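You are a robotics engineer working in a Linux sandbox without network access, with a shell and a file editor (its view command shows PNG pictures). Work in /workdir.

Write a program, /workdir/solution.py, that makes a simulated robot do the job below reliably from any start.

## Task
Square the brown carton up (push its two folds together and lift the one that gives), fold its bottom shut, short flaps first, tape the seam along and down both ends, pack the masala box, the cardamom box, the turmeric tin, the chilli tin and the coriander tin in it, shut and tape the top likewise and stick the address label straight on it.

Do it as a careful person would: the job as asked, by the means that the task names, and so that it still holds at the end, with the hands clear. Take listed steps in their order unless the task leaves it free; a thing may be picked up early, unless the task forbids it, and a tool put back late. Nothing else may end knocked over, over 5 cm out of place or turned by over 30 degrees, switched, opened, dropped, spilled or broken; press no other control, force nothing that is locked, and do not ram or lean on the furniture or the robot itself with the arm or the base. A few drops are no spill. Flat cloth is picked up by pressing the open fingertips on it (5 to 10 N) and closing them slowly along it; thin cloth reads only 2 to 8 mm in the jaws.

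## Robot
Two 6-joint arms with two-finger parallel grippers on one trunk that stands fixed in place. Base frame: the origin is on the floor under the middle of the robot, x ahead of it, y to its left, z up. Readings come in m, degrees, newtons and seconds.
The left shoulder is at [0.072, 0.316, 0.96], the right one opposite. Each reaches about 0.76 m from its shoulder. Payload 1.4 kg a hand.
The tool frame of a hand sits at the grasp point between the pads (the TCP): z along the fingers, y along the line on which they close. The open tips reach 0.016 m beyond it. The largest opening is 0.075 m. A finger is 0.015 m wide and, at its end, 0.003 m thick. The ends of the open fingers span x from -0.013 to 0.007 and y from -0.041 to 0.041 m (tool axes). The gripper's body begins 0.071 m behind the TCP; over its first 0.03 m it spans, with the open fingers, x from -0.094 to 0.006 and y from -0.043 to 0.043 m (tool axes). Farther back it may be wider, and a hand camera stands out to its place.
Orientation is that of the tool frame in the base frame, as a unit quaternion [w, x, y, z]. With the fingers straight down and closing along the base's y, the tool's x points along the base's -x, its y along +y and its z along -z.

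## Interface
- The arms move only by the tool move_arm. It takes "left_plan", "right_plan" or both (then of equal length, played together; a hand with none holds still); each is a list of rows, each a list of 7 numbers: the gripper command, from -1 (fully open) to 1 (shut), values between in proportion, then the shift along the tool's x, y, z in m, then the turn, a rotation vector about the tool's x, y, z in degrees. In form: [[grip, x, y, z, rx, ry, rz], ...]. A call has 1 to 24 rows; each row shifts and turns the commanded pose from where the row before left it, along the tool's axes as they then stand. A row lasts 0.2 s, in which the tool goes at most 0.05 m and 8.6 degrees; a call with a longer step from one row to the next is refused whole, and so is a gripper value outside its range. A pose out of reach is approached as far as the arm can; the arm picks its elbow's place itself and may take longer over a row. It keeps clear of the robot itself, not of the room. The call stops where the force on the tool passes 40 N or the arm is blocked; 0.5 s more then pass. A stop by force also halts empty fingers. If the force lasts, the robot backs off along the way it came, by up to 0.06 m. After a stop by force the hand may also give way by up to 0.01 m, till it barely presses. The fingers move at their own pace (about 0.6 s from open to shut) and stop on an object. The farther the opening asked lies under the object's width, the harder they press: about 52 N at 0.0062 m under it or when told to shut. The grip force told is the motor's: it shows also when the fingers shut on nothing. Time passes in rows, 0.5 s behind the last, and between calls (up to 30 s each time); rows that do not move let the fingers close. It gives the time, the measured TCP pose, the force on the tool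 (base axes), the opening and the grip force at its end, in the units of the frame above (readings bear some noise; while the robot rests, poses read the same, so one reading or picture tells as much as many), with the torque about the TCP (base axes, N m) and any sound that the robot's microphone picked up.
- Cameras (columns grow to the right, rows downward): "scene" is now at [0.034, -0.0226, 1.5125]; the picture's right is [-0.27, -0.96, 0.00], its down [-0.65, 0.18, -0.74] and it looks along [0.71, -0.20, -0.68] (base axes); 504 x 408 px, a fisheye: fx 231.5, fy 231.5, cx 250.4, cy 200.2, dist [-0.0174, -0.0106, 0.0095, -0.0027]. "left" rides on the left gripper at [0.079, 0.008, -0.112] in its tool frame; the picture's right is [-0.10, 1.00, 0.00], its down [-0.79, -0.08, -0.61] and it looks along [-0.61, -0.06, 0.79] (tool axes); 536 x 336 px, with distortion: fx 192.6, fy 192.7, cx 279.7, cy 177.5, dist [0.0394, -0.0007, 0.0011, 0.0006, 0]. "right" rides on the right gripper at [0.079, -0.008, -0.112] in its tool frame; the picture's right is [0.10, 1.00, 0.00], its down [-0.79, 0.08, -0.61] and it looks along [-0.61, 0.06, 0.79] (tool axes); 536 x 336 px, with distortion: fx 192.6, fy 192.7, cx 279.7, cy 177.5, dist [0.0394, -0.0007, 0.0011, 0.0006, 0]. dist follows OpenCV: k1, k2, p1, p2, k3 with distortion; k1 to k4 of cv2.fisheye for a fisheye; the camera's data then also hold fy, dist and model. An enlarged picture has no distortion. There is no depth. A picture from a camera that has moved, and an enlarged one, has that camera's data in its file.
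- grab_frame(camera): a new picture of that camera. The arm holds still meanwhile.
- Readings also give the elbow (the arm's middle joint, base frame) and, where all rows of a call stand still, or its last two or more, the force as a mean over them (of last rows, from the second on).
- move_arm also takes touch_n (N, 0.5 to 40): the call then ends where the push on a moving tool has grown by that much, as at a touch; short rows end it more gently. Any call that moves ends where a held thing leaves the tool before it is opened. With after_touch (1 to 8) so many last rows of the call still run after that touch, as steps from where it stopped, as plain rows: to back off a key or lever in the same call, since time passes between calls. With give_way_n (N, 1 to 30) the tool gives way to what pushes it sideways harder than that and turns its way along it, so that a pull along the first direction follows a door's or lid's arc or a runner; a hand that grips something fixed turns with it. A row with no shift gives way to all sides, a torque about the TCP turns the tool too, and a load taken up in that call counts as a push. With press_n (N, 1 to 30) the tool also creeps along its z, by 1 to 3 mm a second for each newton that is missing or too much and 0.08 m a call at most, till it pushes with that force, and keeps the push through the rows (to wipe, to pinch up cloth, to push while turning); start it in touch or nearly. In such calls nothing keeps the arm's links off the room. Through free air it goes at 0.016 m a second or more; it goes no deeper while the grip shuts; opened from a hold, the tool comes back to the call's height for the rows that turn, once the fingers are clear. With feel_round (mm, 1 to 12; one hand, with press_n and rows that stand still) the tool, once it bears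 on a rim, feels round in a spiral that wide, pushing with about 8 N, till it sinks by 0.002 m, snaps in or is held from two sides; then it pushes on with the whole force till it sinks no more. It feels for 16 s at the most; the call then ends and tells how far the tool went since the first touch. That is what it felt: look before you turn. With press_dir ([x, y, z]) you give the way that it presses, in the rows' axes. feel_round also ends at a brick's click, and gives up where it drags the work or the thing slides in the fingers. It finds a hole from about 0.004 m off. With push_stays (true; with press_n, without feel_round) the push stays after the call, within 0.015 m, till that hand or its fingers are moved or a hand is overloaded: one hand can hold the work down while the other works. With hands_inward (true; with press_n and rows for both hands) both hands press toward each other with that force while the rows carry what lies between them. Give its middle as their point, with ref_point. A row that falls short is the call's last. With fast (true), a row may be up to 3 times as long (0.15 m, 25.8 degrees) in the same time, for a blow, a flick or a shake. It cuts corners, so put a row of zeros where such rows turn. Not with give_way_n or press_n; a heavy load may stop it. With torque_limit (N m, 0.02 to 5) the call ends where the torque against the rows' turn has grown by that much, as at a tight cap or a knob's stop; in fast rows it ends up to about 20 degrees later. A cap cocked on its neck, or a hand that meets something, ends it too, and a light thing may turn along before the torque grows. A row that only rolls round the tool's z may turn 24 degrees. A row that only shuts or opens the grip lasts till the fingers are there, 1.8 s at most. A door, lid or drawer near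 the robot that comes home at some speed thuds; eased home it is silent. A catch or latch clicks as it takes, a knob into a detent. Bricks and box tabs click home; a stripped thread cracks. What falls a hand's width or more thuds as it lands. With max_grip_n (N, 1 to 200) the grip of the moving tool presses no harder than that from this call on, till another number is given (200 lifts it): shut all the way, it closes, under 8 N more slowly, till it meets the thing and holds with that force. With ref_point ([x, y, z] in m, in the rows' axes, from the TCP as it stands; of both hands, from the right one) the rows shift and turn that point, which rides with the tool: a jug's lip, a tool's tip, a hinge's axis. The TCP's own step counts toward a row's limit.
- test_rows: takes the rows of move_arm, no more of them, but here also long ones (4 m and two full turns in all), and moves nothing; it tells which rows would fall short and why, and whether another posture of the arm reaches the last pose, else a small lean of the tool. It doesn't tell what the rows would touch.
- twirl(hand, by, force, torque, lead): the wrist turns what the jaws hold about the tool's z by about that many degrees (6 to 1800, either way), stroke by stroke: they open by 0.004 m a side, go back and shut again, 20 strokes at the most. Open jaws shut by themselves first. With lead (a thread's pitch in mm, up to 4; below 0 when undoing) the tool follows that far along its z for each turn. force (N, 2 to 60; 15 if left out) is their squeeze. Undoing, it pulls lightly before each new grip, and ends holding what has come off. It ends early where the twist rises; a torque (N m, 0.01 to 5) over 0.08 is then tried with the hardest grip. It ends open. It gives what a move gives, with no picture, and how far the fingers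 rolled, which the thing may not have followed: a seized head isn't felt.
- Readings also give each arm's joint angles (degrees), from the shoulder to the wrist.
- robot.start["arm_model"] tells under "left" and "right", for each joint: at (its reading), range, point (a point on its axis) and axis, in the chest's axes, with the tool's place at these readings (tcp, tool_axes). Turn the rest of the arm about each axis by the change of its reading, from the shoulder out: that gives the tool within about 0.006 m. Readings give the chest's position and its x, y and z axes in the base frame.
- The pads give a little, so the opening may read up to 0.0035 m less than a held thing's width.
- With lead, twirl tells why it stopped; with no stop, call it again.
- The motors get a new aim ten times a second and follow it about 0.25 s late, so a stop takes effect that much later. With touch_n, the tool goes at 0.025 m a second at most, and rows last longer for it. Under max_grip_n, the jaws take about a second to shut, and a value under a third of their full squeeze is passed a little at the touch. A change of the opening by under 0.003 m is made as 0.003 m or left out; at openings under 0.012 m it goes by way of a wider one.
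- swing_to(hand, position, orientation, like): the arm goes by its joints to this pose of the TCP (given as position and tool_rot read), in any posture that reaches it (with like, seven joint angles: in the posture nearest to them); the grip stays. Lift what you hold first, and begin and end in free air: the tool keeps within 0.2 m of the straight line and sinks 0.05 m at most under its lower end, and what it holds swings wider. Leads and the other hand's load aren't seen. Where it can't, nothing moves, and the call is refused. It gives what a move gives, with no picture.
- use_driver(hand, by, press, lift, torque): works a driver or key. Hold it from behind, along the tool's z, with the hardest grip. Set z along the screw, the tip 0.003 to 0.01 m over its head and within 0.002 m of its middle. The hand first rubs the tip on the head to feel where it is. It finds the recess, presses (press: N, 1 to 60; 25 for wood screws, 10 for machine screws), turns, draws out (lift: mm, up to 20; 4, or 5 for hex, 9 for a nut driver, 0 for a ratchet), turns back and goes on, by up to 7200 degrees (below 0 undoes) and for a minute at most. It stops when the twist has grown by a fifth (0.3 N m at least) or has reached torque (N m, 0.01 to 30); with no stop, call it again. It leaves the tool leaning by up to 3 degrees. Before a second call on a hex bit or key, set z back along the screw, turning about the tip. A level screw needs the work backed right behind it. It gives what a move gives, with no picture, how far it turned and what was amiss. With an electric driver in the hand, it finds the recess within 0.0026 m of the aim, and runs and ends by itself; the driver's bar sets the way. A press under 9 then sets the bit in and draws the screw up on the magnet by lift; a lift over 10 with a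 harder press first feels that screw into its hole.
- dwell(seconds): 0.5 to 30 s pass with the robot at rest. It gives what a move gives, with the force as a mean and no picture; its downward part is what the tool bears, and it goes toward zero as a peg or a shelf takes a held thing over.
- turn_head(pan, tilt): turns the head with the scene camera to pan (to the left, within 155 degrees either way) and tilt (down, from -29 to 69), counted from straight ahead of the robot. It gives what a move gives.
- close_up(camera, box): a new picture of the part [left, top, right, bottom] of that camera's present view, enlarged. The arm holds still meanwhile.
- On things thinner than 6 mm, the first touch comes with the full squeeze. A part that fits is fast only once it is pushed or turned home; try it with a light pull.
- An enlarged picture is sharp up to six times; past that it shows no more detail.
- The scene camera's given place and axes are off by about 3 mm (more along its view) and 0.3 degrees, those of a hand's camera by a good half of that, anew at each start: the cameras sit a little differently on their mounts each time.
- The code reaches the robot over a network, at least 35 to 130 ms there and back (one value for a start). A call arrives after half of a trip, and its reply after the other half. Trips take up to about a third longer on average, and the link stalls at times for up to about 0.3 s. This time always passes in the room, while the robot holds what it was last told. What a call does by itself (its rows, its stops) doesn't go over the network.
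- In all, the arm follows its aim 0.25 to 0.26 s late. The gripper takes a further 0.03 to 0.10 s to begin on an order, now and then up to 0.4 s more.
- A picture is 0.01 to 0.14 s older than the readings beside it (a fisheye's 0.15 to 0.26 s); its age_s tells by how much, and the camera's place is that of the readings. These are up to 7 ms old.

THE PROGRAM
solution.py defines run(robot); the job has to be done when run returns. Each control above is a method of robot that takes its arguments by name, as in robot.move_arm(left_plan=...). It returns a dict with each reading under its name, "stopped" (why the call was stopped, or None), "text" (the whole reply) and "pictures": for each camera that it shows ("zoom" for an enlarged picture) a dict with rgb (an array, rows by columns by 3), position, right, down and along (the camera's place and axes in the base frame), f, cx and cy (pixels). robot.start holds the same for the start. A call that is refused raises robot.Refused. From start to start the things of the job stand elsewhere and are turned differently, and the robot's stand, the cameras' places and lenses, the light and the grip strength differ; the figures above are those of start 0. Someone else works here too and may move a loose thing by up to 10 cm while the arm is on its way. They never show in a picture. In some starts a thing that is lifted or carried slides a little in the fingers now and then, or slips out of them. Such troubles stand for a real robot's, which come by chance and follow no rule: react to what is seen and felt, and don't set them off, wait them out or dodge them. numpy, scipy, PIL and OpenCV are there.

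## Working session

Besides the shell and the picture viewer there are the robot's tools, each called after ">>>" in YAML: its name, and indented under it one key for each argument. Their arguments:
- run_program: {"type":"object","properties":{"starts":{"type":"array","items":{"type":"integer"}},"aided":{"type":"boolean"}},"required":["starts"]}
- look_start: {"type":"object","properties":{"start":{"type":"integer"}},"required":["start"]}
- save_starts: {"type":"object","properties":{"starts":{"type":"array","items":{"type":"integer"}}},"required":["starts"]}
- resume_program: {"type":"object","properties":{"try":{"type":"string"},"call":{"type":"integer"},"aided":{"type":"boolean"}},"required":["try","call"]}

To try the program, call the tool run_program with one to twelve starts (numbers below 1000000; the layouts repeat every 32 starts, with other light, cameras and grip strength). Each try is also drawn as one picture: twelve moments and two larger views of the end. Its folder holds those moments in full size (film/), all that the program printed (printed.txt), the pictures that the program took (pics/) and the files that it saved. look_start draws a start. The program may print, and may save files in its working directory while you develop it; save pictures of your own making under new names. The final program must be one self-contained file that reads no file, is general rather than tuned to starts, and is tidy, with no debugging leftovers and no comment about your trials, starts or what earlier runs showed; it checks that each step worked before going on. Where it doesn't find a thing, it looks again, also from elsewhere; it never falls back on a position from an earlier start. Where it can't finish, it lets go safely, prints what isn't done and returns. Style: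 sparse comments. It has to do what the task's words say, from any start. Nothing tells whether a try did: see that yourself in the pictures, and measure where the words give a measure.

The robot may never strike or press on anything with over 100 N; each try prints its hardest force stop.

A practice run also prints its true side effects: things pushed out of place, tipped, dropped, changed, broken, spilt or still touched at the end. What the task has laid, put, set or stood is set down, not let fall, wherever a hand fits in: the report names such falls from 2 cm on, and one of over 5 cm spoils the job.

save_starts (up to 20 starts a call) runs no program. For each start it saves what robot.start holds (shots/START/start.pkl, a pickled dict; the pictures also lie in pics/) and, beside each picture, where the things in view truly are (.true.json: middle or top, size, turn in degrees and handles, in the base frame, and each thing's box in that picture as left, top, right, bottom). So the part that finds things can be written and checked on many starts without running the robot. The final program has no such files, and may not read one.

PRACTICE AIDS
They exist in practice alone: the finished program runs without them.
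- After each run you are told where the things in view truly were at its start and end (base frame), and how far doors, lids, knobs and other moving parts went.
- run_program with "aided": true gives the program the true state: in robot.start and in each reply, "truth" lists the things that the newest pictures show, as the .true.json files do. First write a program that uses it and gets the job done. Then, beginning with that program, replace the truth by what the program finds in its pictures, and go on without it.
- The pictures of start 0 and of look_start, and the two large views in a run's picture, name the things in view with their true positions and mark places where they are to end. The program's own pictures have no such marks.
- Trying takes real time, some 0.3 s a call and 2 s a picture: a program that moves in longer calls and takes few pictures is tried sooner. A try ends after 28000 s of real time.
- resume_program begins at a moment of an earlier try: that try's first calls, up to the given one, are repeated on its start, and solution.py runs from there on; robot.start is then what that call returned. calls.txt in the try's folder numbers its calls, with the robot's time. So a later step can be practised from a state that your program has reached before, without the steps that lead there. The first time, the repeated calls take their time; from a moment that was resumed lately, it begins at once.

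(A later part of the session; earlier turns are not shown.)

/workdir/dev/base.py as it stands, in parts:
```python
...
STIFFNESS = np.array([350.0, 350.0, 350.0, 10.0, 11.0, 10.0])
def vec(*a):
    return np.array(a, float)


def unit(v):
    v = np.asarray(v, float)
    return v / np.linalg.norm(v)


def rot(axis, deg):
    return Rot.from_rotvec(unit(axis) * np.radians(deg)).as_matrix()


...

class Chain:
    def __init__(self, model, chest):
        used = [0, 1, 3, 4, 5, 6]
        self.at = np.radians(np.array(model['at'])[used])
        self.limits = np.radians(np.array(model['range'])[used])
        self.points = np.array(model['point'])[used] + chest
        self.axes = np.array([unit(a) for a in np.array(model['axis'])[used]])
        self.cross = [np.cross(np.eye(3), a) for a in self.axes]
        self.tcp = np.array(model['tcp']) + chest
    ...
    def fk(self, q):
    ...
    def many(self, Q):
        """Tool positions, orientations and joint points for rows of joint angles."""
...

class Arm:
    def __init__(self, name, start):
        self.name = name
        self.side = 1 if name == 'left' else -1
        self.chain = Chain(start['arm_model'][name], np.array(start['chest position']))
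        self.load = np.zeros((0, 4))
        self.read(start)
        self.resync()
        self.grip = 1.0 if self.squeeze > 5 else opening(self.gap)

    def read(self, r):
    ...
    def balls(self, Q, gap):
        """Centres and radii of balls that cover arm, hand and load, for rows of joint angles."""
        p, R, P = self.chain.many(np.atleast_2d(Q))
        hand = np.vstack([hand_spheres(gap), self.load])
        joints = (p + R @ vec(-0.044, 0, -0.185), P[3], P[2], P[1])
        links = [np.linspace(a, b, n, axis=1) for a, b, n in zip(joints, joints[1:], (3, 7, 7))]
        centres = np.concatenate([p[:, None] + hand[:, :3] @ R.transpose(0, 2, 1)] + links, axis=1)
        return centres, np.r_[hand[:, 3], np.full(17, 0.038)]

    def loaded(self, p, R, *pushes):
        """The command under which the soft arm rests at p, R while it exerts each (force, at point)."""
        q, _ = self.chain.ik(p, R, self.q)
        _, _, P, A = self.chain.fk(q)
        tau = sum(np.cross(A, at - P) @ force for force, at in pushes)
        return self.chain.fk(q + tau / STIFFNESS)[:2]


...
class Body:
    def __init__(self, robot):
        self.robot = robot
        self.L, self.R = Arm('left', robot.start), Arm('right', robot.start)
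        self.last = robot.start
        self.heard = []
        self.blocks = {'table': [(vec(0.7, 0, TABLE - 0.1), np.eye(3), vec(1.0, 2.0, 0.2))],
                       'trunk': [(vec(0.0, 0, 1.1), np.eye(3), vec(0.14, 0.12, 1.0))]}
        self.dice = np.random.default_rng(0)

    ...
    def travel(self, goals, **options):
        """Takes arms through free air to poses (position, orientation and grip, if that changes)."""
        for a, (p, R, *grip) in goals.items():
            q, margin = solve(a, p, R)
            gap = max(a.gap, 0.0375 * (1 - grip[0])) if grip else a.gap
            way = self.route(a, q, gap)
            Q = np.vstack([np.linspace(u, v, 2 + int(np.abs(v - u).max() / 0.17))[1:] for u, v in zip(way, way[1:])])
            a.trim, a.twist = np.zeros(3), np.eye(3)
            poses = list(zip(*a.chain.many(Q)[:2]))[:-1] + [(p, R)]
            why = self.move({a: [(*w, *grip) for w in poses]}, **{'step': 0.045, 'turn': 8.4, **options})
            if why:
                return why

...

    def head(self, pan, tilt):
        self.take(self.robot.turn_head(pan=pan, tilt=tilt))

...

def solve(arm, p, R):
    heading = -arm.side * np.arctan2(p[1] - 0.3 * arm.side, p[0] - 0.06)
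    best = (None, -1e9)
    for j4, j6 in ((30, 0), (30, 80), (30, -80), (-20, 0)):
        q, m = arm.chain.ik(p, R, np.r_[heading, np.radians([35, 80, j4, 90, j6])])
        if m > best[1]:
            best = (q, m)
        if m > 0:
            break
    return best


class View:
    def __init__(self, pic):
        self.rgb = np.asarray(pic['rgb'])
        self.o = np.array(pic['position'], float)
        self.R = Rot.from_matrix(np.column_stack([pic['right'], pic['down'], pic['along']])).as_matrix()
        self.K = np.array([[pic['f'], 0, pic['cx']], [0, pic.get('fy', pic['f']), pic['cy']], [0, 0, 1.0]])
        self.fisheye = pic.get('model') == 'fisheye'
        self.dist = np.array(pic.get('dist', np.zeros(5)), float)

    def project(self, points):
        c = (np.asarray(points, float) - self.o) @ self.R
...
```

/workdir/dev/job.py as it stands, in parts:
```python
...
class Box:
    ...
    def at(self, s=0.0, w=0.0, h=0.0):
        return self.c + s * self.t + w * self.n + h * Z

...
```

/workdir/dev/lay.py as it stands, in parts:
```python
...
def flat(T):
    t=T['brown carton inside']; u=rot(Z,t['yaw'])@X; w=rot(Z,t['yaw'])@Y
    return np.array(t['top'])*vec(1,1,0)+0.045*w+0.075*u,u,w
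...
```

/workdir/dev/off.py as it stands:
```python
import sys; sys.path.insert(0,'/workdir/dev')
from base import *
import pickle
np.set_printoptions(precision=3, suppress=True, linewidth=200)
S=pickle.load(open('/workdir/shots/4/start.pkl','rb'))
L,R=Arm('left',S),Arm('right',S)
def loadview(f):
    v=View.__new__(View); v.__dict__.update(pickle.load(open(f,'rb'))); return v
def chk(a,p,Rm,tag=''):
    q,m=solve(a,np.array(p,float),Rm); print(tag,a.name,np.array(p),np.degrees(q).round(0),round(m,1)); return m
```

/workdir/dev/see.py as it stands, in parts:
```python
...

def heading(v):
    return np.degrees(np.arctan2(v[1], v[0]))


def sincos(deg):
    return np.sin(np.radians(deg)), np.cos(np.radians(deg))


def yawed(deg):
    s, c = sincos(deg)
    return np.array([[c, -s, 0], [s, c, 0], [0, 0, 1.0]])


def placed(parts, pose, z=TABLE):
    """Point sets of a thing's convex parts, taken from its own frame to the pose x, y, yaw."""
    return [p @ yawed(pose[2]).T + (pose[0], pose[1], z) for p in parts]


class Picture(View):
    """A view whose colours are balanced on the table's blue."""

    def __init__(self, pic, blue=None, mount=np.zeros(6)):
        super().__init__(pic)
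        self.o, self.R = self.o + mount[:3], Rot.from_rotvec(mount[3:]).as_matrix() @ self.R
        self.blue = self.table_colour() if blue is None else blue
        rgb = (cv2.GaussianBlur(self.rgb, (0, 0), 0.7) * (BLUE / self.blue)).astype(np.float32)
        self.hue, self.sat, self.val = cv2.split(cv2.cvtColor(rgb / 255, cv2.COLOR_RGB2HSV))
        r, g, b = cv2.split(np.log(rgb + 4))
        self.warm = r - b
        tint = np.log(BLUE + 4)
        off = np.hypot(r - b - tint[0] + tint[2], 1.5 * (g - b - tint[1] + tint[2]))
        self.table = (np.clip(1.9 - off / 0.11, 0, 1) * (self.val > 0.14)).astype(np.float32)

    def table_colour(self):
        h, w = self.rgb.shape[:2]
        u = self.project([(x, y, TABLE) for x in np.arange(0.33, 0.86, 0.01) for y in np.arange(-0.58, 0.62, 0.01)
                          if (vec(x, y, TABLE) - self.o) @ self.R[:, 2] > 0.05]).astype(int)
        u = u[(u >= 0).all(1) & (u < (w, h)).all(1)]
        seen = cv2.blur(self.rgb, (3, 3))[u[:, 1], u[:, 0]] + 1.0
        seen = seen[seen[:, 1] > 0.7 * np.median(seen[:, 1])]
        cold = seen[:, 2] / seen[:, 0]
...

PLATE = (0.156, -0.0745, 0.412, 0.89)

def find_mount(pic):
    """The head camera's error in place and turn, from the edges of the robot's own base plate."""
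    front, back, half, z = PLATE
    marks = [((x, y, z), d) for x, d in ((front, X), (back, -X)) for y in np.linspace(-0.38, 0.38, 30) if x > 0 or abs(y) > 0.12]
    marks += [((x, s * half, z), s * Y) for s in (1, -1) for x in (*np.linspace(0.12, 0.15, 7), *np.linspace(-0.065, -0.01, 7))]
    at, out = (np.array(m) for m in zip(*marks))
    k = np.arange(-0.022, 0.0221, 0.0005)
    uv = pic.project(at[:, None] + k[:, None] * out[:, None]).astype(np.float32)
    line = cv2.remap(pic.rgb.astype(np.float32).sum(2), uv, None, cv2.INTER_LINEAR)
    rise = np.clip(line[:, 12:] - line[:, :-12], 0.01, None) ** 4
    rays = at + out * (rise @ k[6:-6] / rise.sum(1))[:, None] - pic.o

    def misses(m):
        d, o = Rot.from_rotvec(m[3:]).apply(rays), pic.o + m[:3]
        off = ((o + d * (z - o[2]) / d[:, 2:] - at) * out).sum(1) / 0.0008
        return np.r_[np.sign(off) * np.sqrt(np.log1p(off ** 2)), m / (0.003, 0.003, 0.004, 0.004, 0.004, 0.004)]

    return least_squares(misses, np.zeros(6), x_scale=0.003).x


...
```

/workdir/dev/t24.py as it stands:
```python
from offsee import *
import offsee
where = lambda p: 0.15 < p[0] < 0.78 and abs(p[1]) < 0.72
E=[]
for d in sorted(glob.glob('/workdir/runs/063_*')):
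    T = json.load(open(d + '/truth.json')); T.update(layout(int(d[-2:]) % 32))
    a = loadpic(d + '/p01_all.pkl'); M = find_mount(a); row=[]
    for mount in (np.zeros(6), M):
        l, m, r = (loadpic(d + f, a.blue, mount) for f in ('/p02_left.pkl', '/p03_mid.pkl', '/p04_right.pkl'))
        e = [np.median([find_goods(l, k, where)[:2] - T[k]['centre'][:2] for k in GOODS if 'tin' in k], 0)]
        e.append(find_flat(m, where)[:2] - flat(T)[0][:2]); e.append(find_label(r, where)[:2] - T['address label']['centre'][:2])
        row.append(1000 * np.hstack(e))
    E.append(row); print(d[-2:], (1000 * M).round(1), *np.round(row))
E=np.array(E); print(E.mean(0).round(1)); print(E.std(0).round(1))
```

View /tmp/m.png

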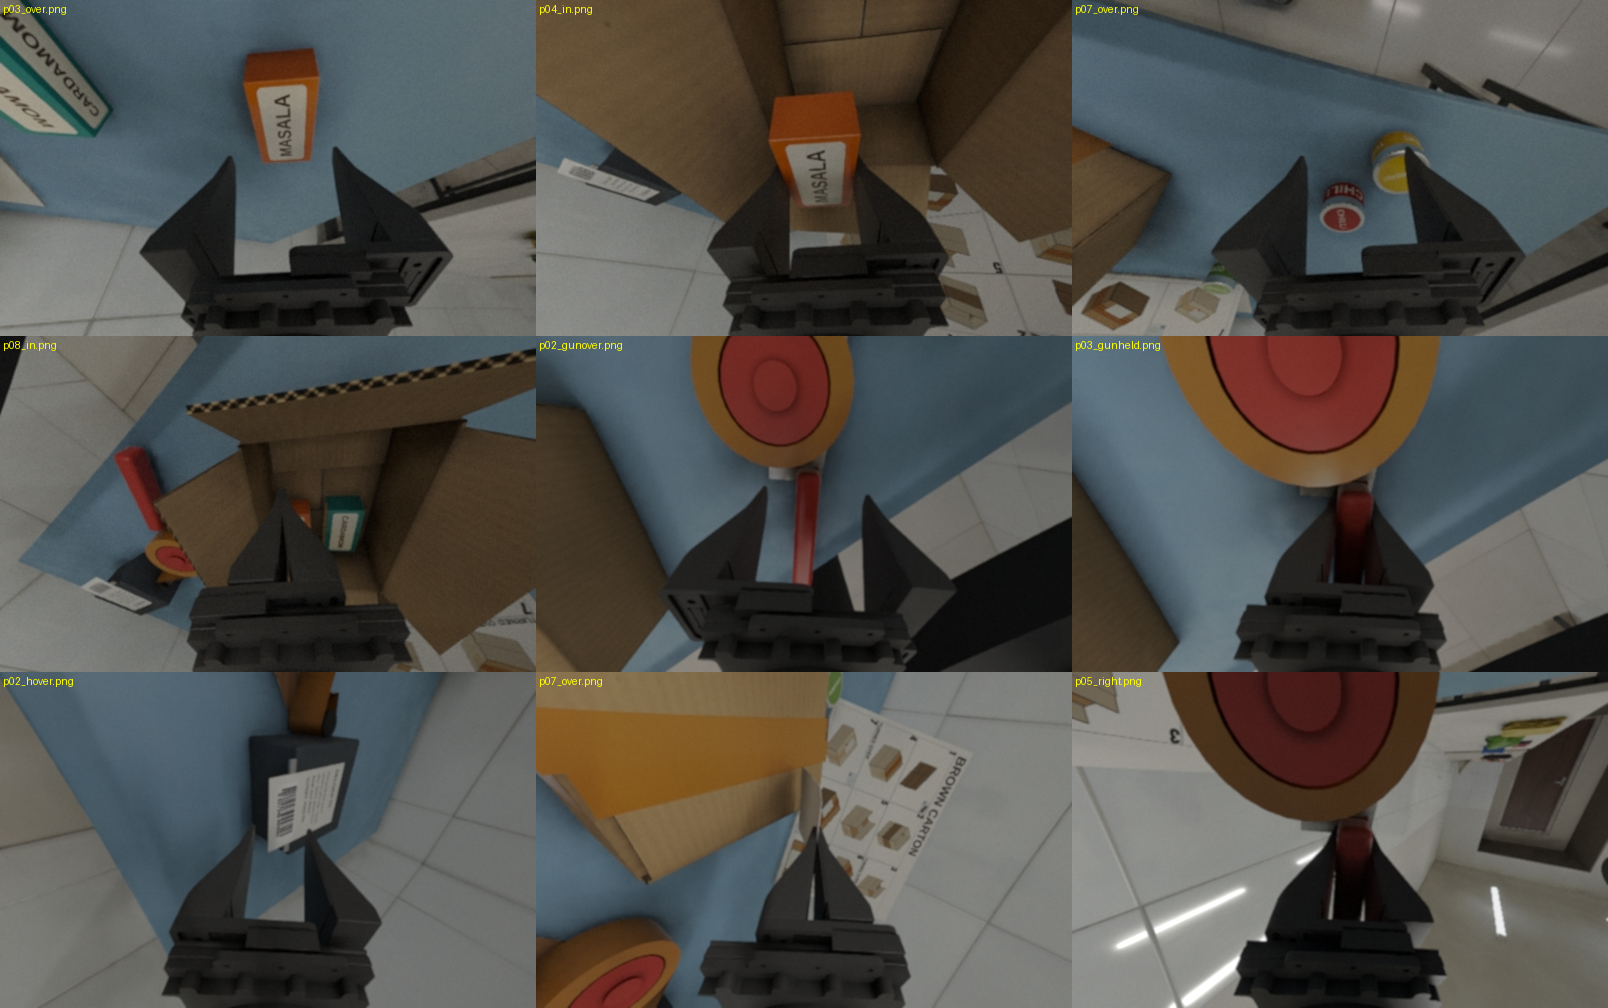

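View /tmp/n.png

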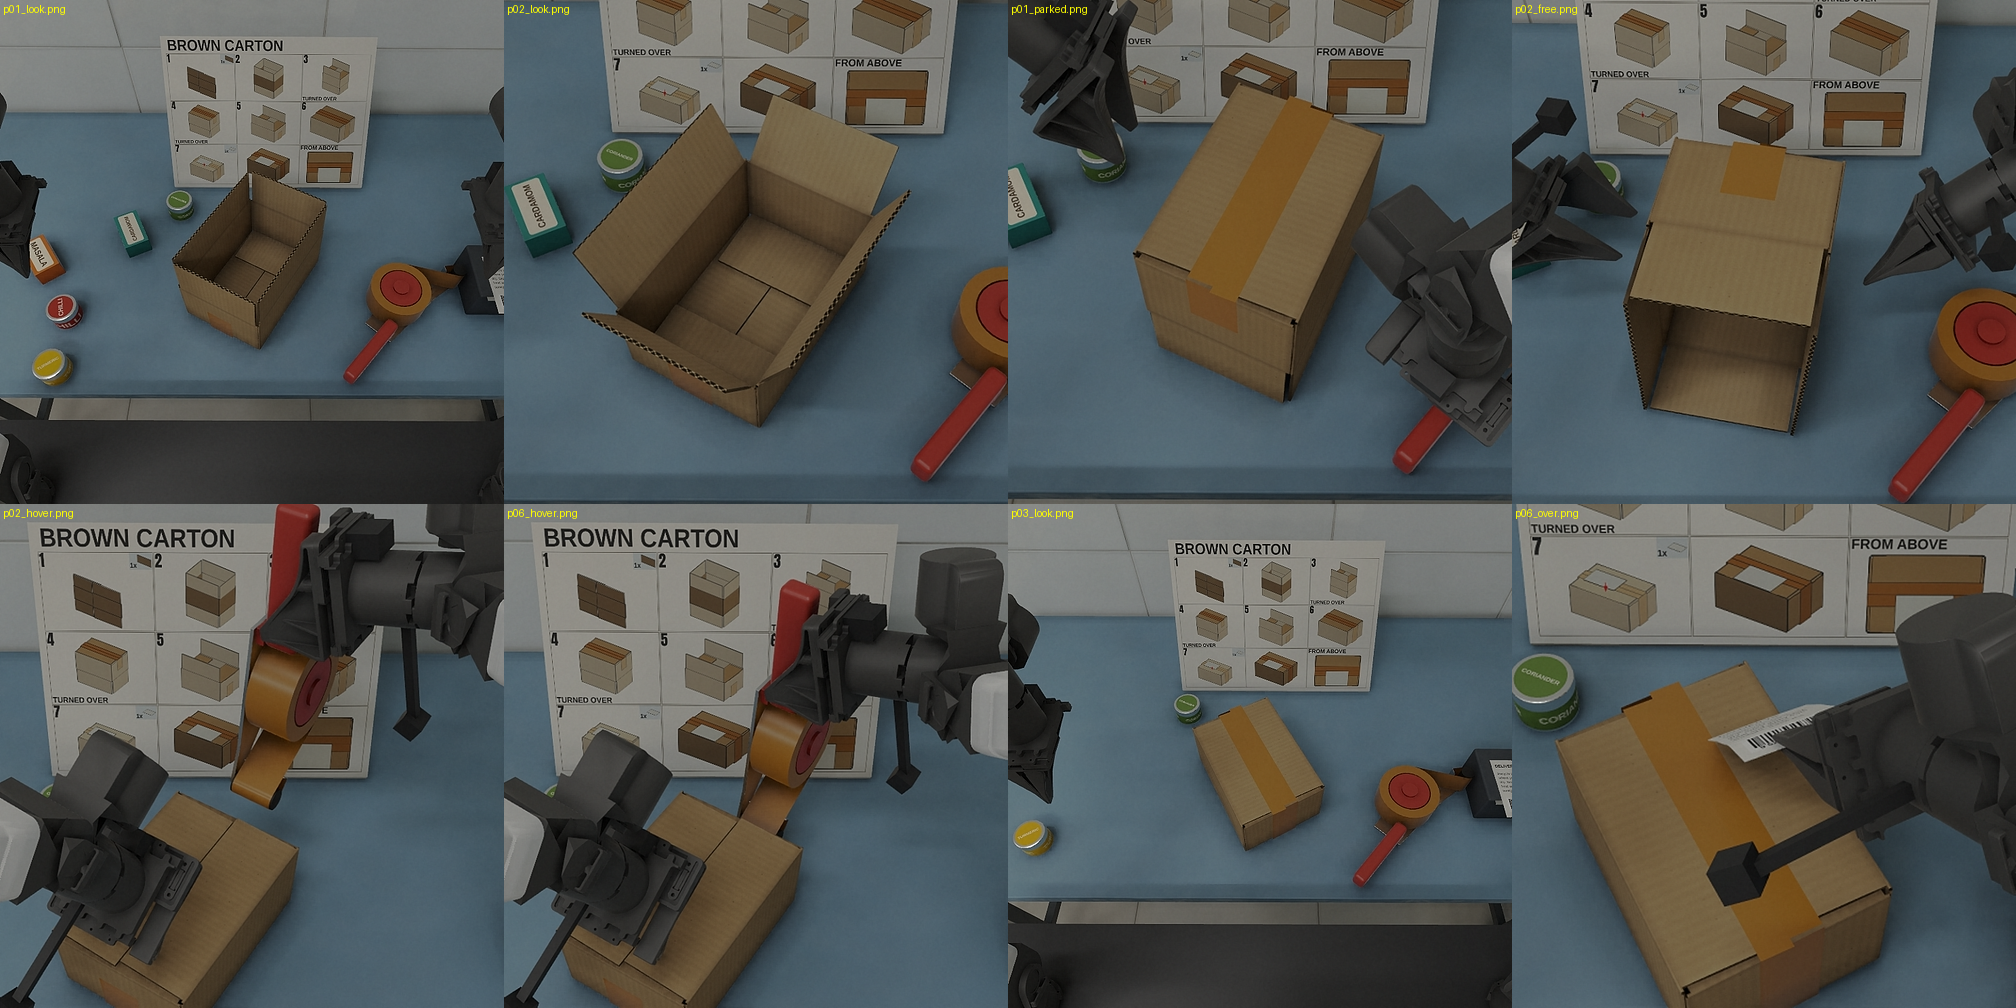

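```bash
cd /workdir/dev; cat > t25.py <<'E'
from off import *
np.set_printoptions(precision=4)
for a in (L, R):
    p, Rm, P, A = a.chain.fk(np.radians([0, 0, 90, 0, 90, 0]))
    print(np.c_[P, A], p); print(Rm); print(np.degrees(a.chain.limits).T)
for s in (0, 9, 17):
    S = pickle.load(open(f'/workdir/shots/{s}/start.pkl', 'rb')); a = Arm('right', S)
    p, Rm, P, A = a.chain.fk(np.radians([0, 0, 90, 0, 90, 0])); print(p, P[0], A[1], S['chest position'], a.p, a.chain.fk(a.q)[0])
E
python3 t25.py
```

```text
[[ 0.0599  0.3001  0.9193  0.      0.     -1.    ]
 [ 0.0799  0.3     0.9602  0.      1.      0.    ]
 [ 0.0799  0.3001  1.2242  0.      1.      0.    ]
 [ 0.3249  0.3     1.2842  0.      1.     -0.    ]
 [ 0.3988  0.3001  1.3238 -0.0001  0.      1.    ]
 [ 0.4342  0.3     1.2842 -1.     -0.     -0.0001]] [0.5651 0.3    1.2403]
[[ 0.0002 -0.      1.    ]
 [ 0.      1.      0.    ]
 [-1.      0.      0.0002]]
[[-148.  -88.    2.  -88.    2. -118.]
 [ 173.  118.  175.   88.  178.  118.]]
[[ 0.0599 -0.2999  0.9193  0.      0.      1.    ]
 [ 0.0798 -0.2999  0.9602 -0.      1.      0.    ]
 [ 0.0799 -0.2998  1.2242 -0.      1.      0.    ]
 [ 0.3249 -0.2999  1.2842 -0.      1.     -0.    ]
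 [ 0.3988 -0.2999  1.3238  0.0001  0.     -1.    ]
 [ 0.4342 -0.2999  1.2842  1.      0.      0.0001]] [ 0.5652 -0.2999  1.2402]
[[ 0.0001 -0.      1.    ]
 [-0.      1.      0.    ]
 [-1.     -0.      0.0001]]
[[-148.  -88.    2.  -88.    2. -118.]
 [ 173.  118.  175.   88.  178.  118.]]
[ 0.5654 -0.3001  1.24  ] [ 0.0601 -0.3     0.919 ] [0.0001 1.     0.    ] [0.0001, 0.0, 0.9599] [ 0.3002 -0.3892  0.9844] [ 0.3005 -0.3892  0.9846]
[ 0.5651 -0.3     1.2399] [ 0.0598 -0.3001  0.919 ] [-0.  1.  0.] [-0.0002, -0.0001, 0.9599] [ 0.2736 -0.0145  0.9558] [ 0.2736 -0.0146  0.9556]
[ 0.5653 -0.2998  1.24  ] [ 0.06   -0.2999  0.9191] [-0.  1.  0.] [0.0, 0.0001, 0.96] [ 0.3235 -0.0882  0.9558] [ 0.3233 -0.0878  0.9557]
```

```bash
cd /workdir/dev; mkdir -p old; cp base.py job.py dbg.py see.py old/; mv e[0-9]*.py t[0-9].py t1[0-9].py t2[0-3].py sq.py boxlib.py flaplib.py gunlib.py tapelib.py calib0.py kin.py ov.py truthsee.py old/; python3 - <<'E'
s=open('base.py').read()
a=s.index('class Chain:'); b=s.index('class Arm:')
s=s[:a]+'''def heading(v):
    return np.degrees(np.arctan2(v[1], v[0]))


def sincos(deg):
    return np.sin(np.radians(deg)), np.cos(np.radians(deg))


def yawed(deg):
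    s, c = sincos(deg)
    return np.array([[c, -s, 0], [s, c, 0], [0, 0, 1.0]])


def lifted(p, z):
    return vec(p[0], p[1], z)


class Chain:
    def __init__(self, model, chest, side):
        used = [0, 1, 3, 4, 5, 6]
        self.side = side
        self.at = np.radians(np.array(model['at'])[used])
        self.limits = np.radians(np.array(model['range'])[used])
        self.points = np.array(model['point'])[used] + chest
        self.axes = np.array([unit(a) for a in np.array(model['axis'])[used]])
        self.cross = [np.cross(np.eye(3), a) for a in self.axes]
        self.tcp = np.array(model['tcp']) + chest
        self.R = Rot.from_matrix(np.array(model['tool_axes']).T).as_matrix()
        self.level = [v[0] for v in self.fk(np.radians([[0, 0, 90, 0, 90, 0]]))]
        self.base = lifted(self.level[2][0], 0)

    def fk(self, Q):
        """Tool positions and orientations, and the joints' points and axes, for rows of joint angles."""
        R, t, P, A = np.tile(np.eye(3), (len(Q), 1, 1)), np.zeros((len(Q), 3)), [], []
        for i in range(6):
            P.append(R @ self.points[i] + t)
            A.append(R @ self.axes[i])
            a, K = (Q[:, i] - self.at[i])[:, None, None], self.cross[i]
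            R = R @ (np.eye(3) + np.sin(a) * K + (1 - np.cos(a)) * (K @ K))
            t = P[-1] - R @ self.points[i]
        return R @ self.tcp + t, R @ self.R, np.stack(P, 1), np.stack(A, 1)

    def ik(self, p, R):
        """Joint angles for one or many poses, and their margin in degrees to the limits (below 0: out of reach)."""
        tcp, flat, (_, shoulder, elbow, knuckle, wrist, _), _ = self.level
        wrist, fore, upper = lifted(wrist, knuckle[2]), knuckle - elbow, elbow[2] - shoulder[2]
        M = R @ flat.T
        w = p + M @ (wrist - tcp) - self.base
        swing = np.arctan2(w[..., 1], w[..., 0])
        c, s = np.cos(swing), np.sin(swing)
        aside = M[..., 1, :] * c[..., None] - M[..., 0, :] * s[..., None]
        pitch = np.arctan2(-M[..., 2, 0], M[..., 0, 0] * c + M[..., 1, 0] * s)
        link, long = wrist[0] - knuckle[0], np.hypot(fore[0], fore[2])
        out = np.hypot(w[..., 0], w[..., 1]) - link * np.cos(pitch) - shoulder[0] + self.base[0]
        up = w[..., 2] + link * np.sin(pitch) - shoulder[2]
        bend = np.arccos(np.clip((out ** 2 + up ** 2 - upper ** 2 - long ** 2) / (2 * upper * long), -1, 1))
        q2 = np.arctan2(out, up) - np.arctan2(long * np.sin(bend), upper + long * np.cos(bend))
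        q3 = bend + np.arctan2(fore[2], fore[0])
        q = np.stack([-self.side * swing, q2, q3, pitch - q2 - q3 + np.pi / 2, np.pi / 2 + self.side * np.arcsin(np.clip(aside[..., 0], -1, 1)),
                      self.side * np.arctan2(aside[..., 2], aside[..., 1])], -1)
        margin = np.minimum(q - self.limits[:, 0], self.limits[:, 1] - q).min(-1)
        return q, np.degrees(np.minimum(margin, 0.5 * bend - 0.12))


'''+s[b:]
s=s.replace("np.array(start['chest position']))","np.array(start['chest position']), self.side)")
s=s.replace('''        p, R, P = self.chain.many(np.atleast_2d(Q))''','''        p, R, P, _ = self.chain.fk(np.atleast_2d(Q))''').replace("P[3], P[2], P[1])","P[:, 3], P[:, 2], P[:, 1])")
s=s.replace('''        q, _ = self.chain.ik(p, R, self.q)
        _, _, P, A = self.chain.fk(q)
        tau = sum(np.cross(A, at - P) @ force for force, at in pushes)
        return self.chain.fk(q + tau / STIFFNESS)[:2]
''','''        q = self.chain.ik(p, R)[0][None]
        p0, _, P, A = (v[0] for v in self.chain.fk(q))
        tau = sum(np.cross(A, at - P) @ force for force, at in pushes)
        p1, R1, _, _ = self.chain.fk(q + tau / STIFFNESS)
        return p + p1[0] - p0, R1[0]

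    def margin(self, p, R):
        return self.chain.ik(p, R)[1]

    def leant(self, p, R, margin=5):
        """R with the fingers leant outward as far as the arm needs to reach p."""
        axis = np.cross(p - self.chain.base, Z)
        return next((Q for Q in (rot(axis, a) @ R for a in range(0, 70, 3)) if self.margin(p, Q) > margin), R)
''')
s=s.replace('chain.many(','chain.fk(').replace("q, margin = solve(a, p, R)","q = a.chain.ik(p, R)[0]")
a=s.index('def solve(arm'); b=s.index('class View:')
s=s[:a]+s[b:]
s=s.replace("""'trunk': [(vec(0.0, 0, 1.1), np.eye(3), vec(0.14, 0.12, 1.0))]}""","""'trunk': [(vec(0.0, 0, 1.1), np.eye(3), vec(0.14, 0.12, 1.0)), (vec(0.04, 0, 0.875), np.eye(3), vec(0.232, 0.824, 0.03))]}""")
a=s.index('\n    def head(self'); b=s.index('\n\nclass View:')
s=s[:a]+s[b:]
open('base.py','w').write(s)
s=open('see.py').read()
a=s.index('def heading(v)'); b=s.index('def placed(')
s=s[:a]+s[b:]
s=s.replace("PLATE = (0.156, -0.0745, 0.412, 0.89)","PLATE = (0.156, -0.0745, 0.4095, -0.4125, 0.89)").replace("front, back, half, z = PLATE","front, back, left, right, z = PLATE").replace("[((x, s * half, z), s * Y) for s in (1, -1) for","[((x, y, z), d) for y, d in ((left, Y), (right, -Y)) for")
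open('see.py','w').write(s)
s=open('off.py').read().replace("solve(a,np.array(p,float),Rm)","a.chain.ik(np.array(p,float),Rm)"); open('off.py','w').write(s)
E
cat > t25.py <<'E'
from off import *
rng = np.random.default_rng(0)
for a in (L, R):
    Q = np.radians(rng.uniform([-80, 0, 30, -80, 20, -110], [80, 70, 140, 80, 160, 110], (2000, 6)))
    p, Rm, P, A = a.chain.fk(Q); q, m = a.chain.ik(p, Rm); e = np.degrees(np.abs(q - Q)).max(1); print(np.percentile(e, [50, 90, 99, 100]), (e > 1).sum(), np.degrees(Q[e.argmax()]))
    print(a.chain.ik(a.p, a.R), a.q, a.loaded(a.p, a.R, (-10 * Z, a.p))[0] - a.p)
E
python3 t25.py; python3 t24.py | tail -4
```

```text
[  0.017   0.033   0.07  359.989] 1 [ 77.336  60.787 137.192  78.11   29.02   21.386]
(array([0.072, 0.162, 1.63 , 1.351, 1.565, 0.064]), np.float64(10.5845594086095)) [0.072 0.161 1.632 1.351 1.566 0.065] [ 0.009 -0.    -0.005]
[  0.018   0.03    0.054 359.996] 1 [ 72.834  66.131 128.291  76.603  52.572  37.232]
(array([-0.277,  0.11 ,  1.715,  1.325,  1.579, -0.265]), np.float64(12.10710944073584)) [-0.276  0.11   1.716  1.326  1.58  -0.265] [ 0.01  -0.001 -0.005]
[[ 1.2  3.2  0.4  1.   0.5  0.3]
 [-0.  -1.5 -0.8 -3.2 -0.5 -3.5]]
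[[3.2 3.2 2.8 2.8 3.3 4.5]
 [0.8 0.6 0.8 0.4 1.2 0.8]]
```

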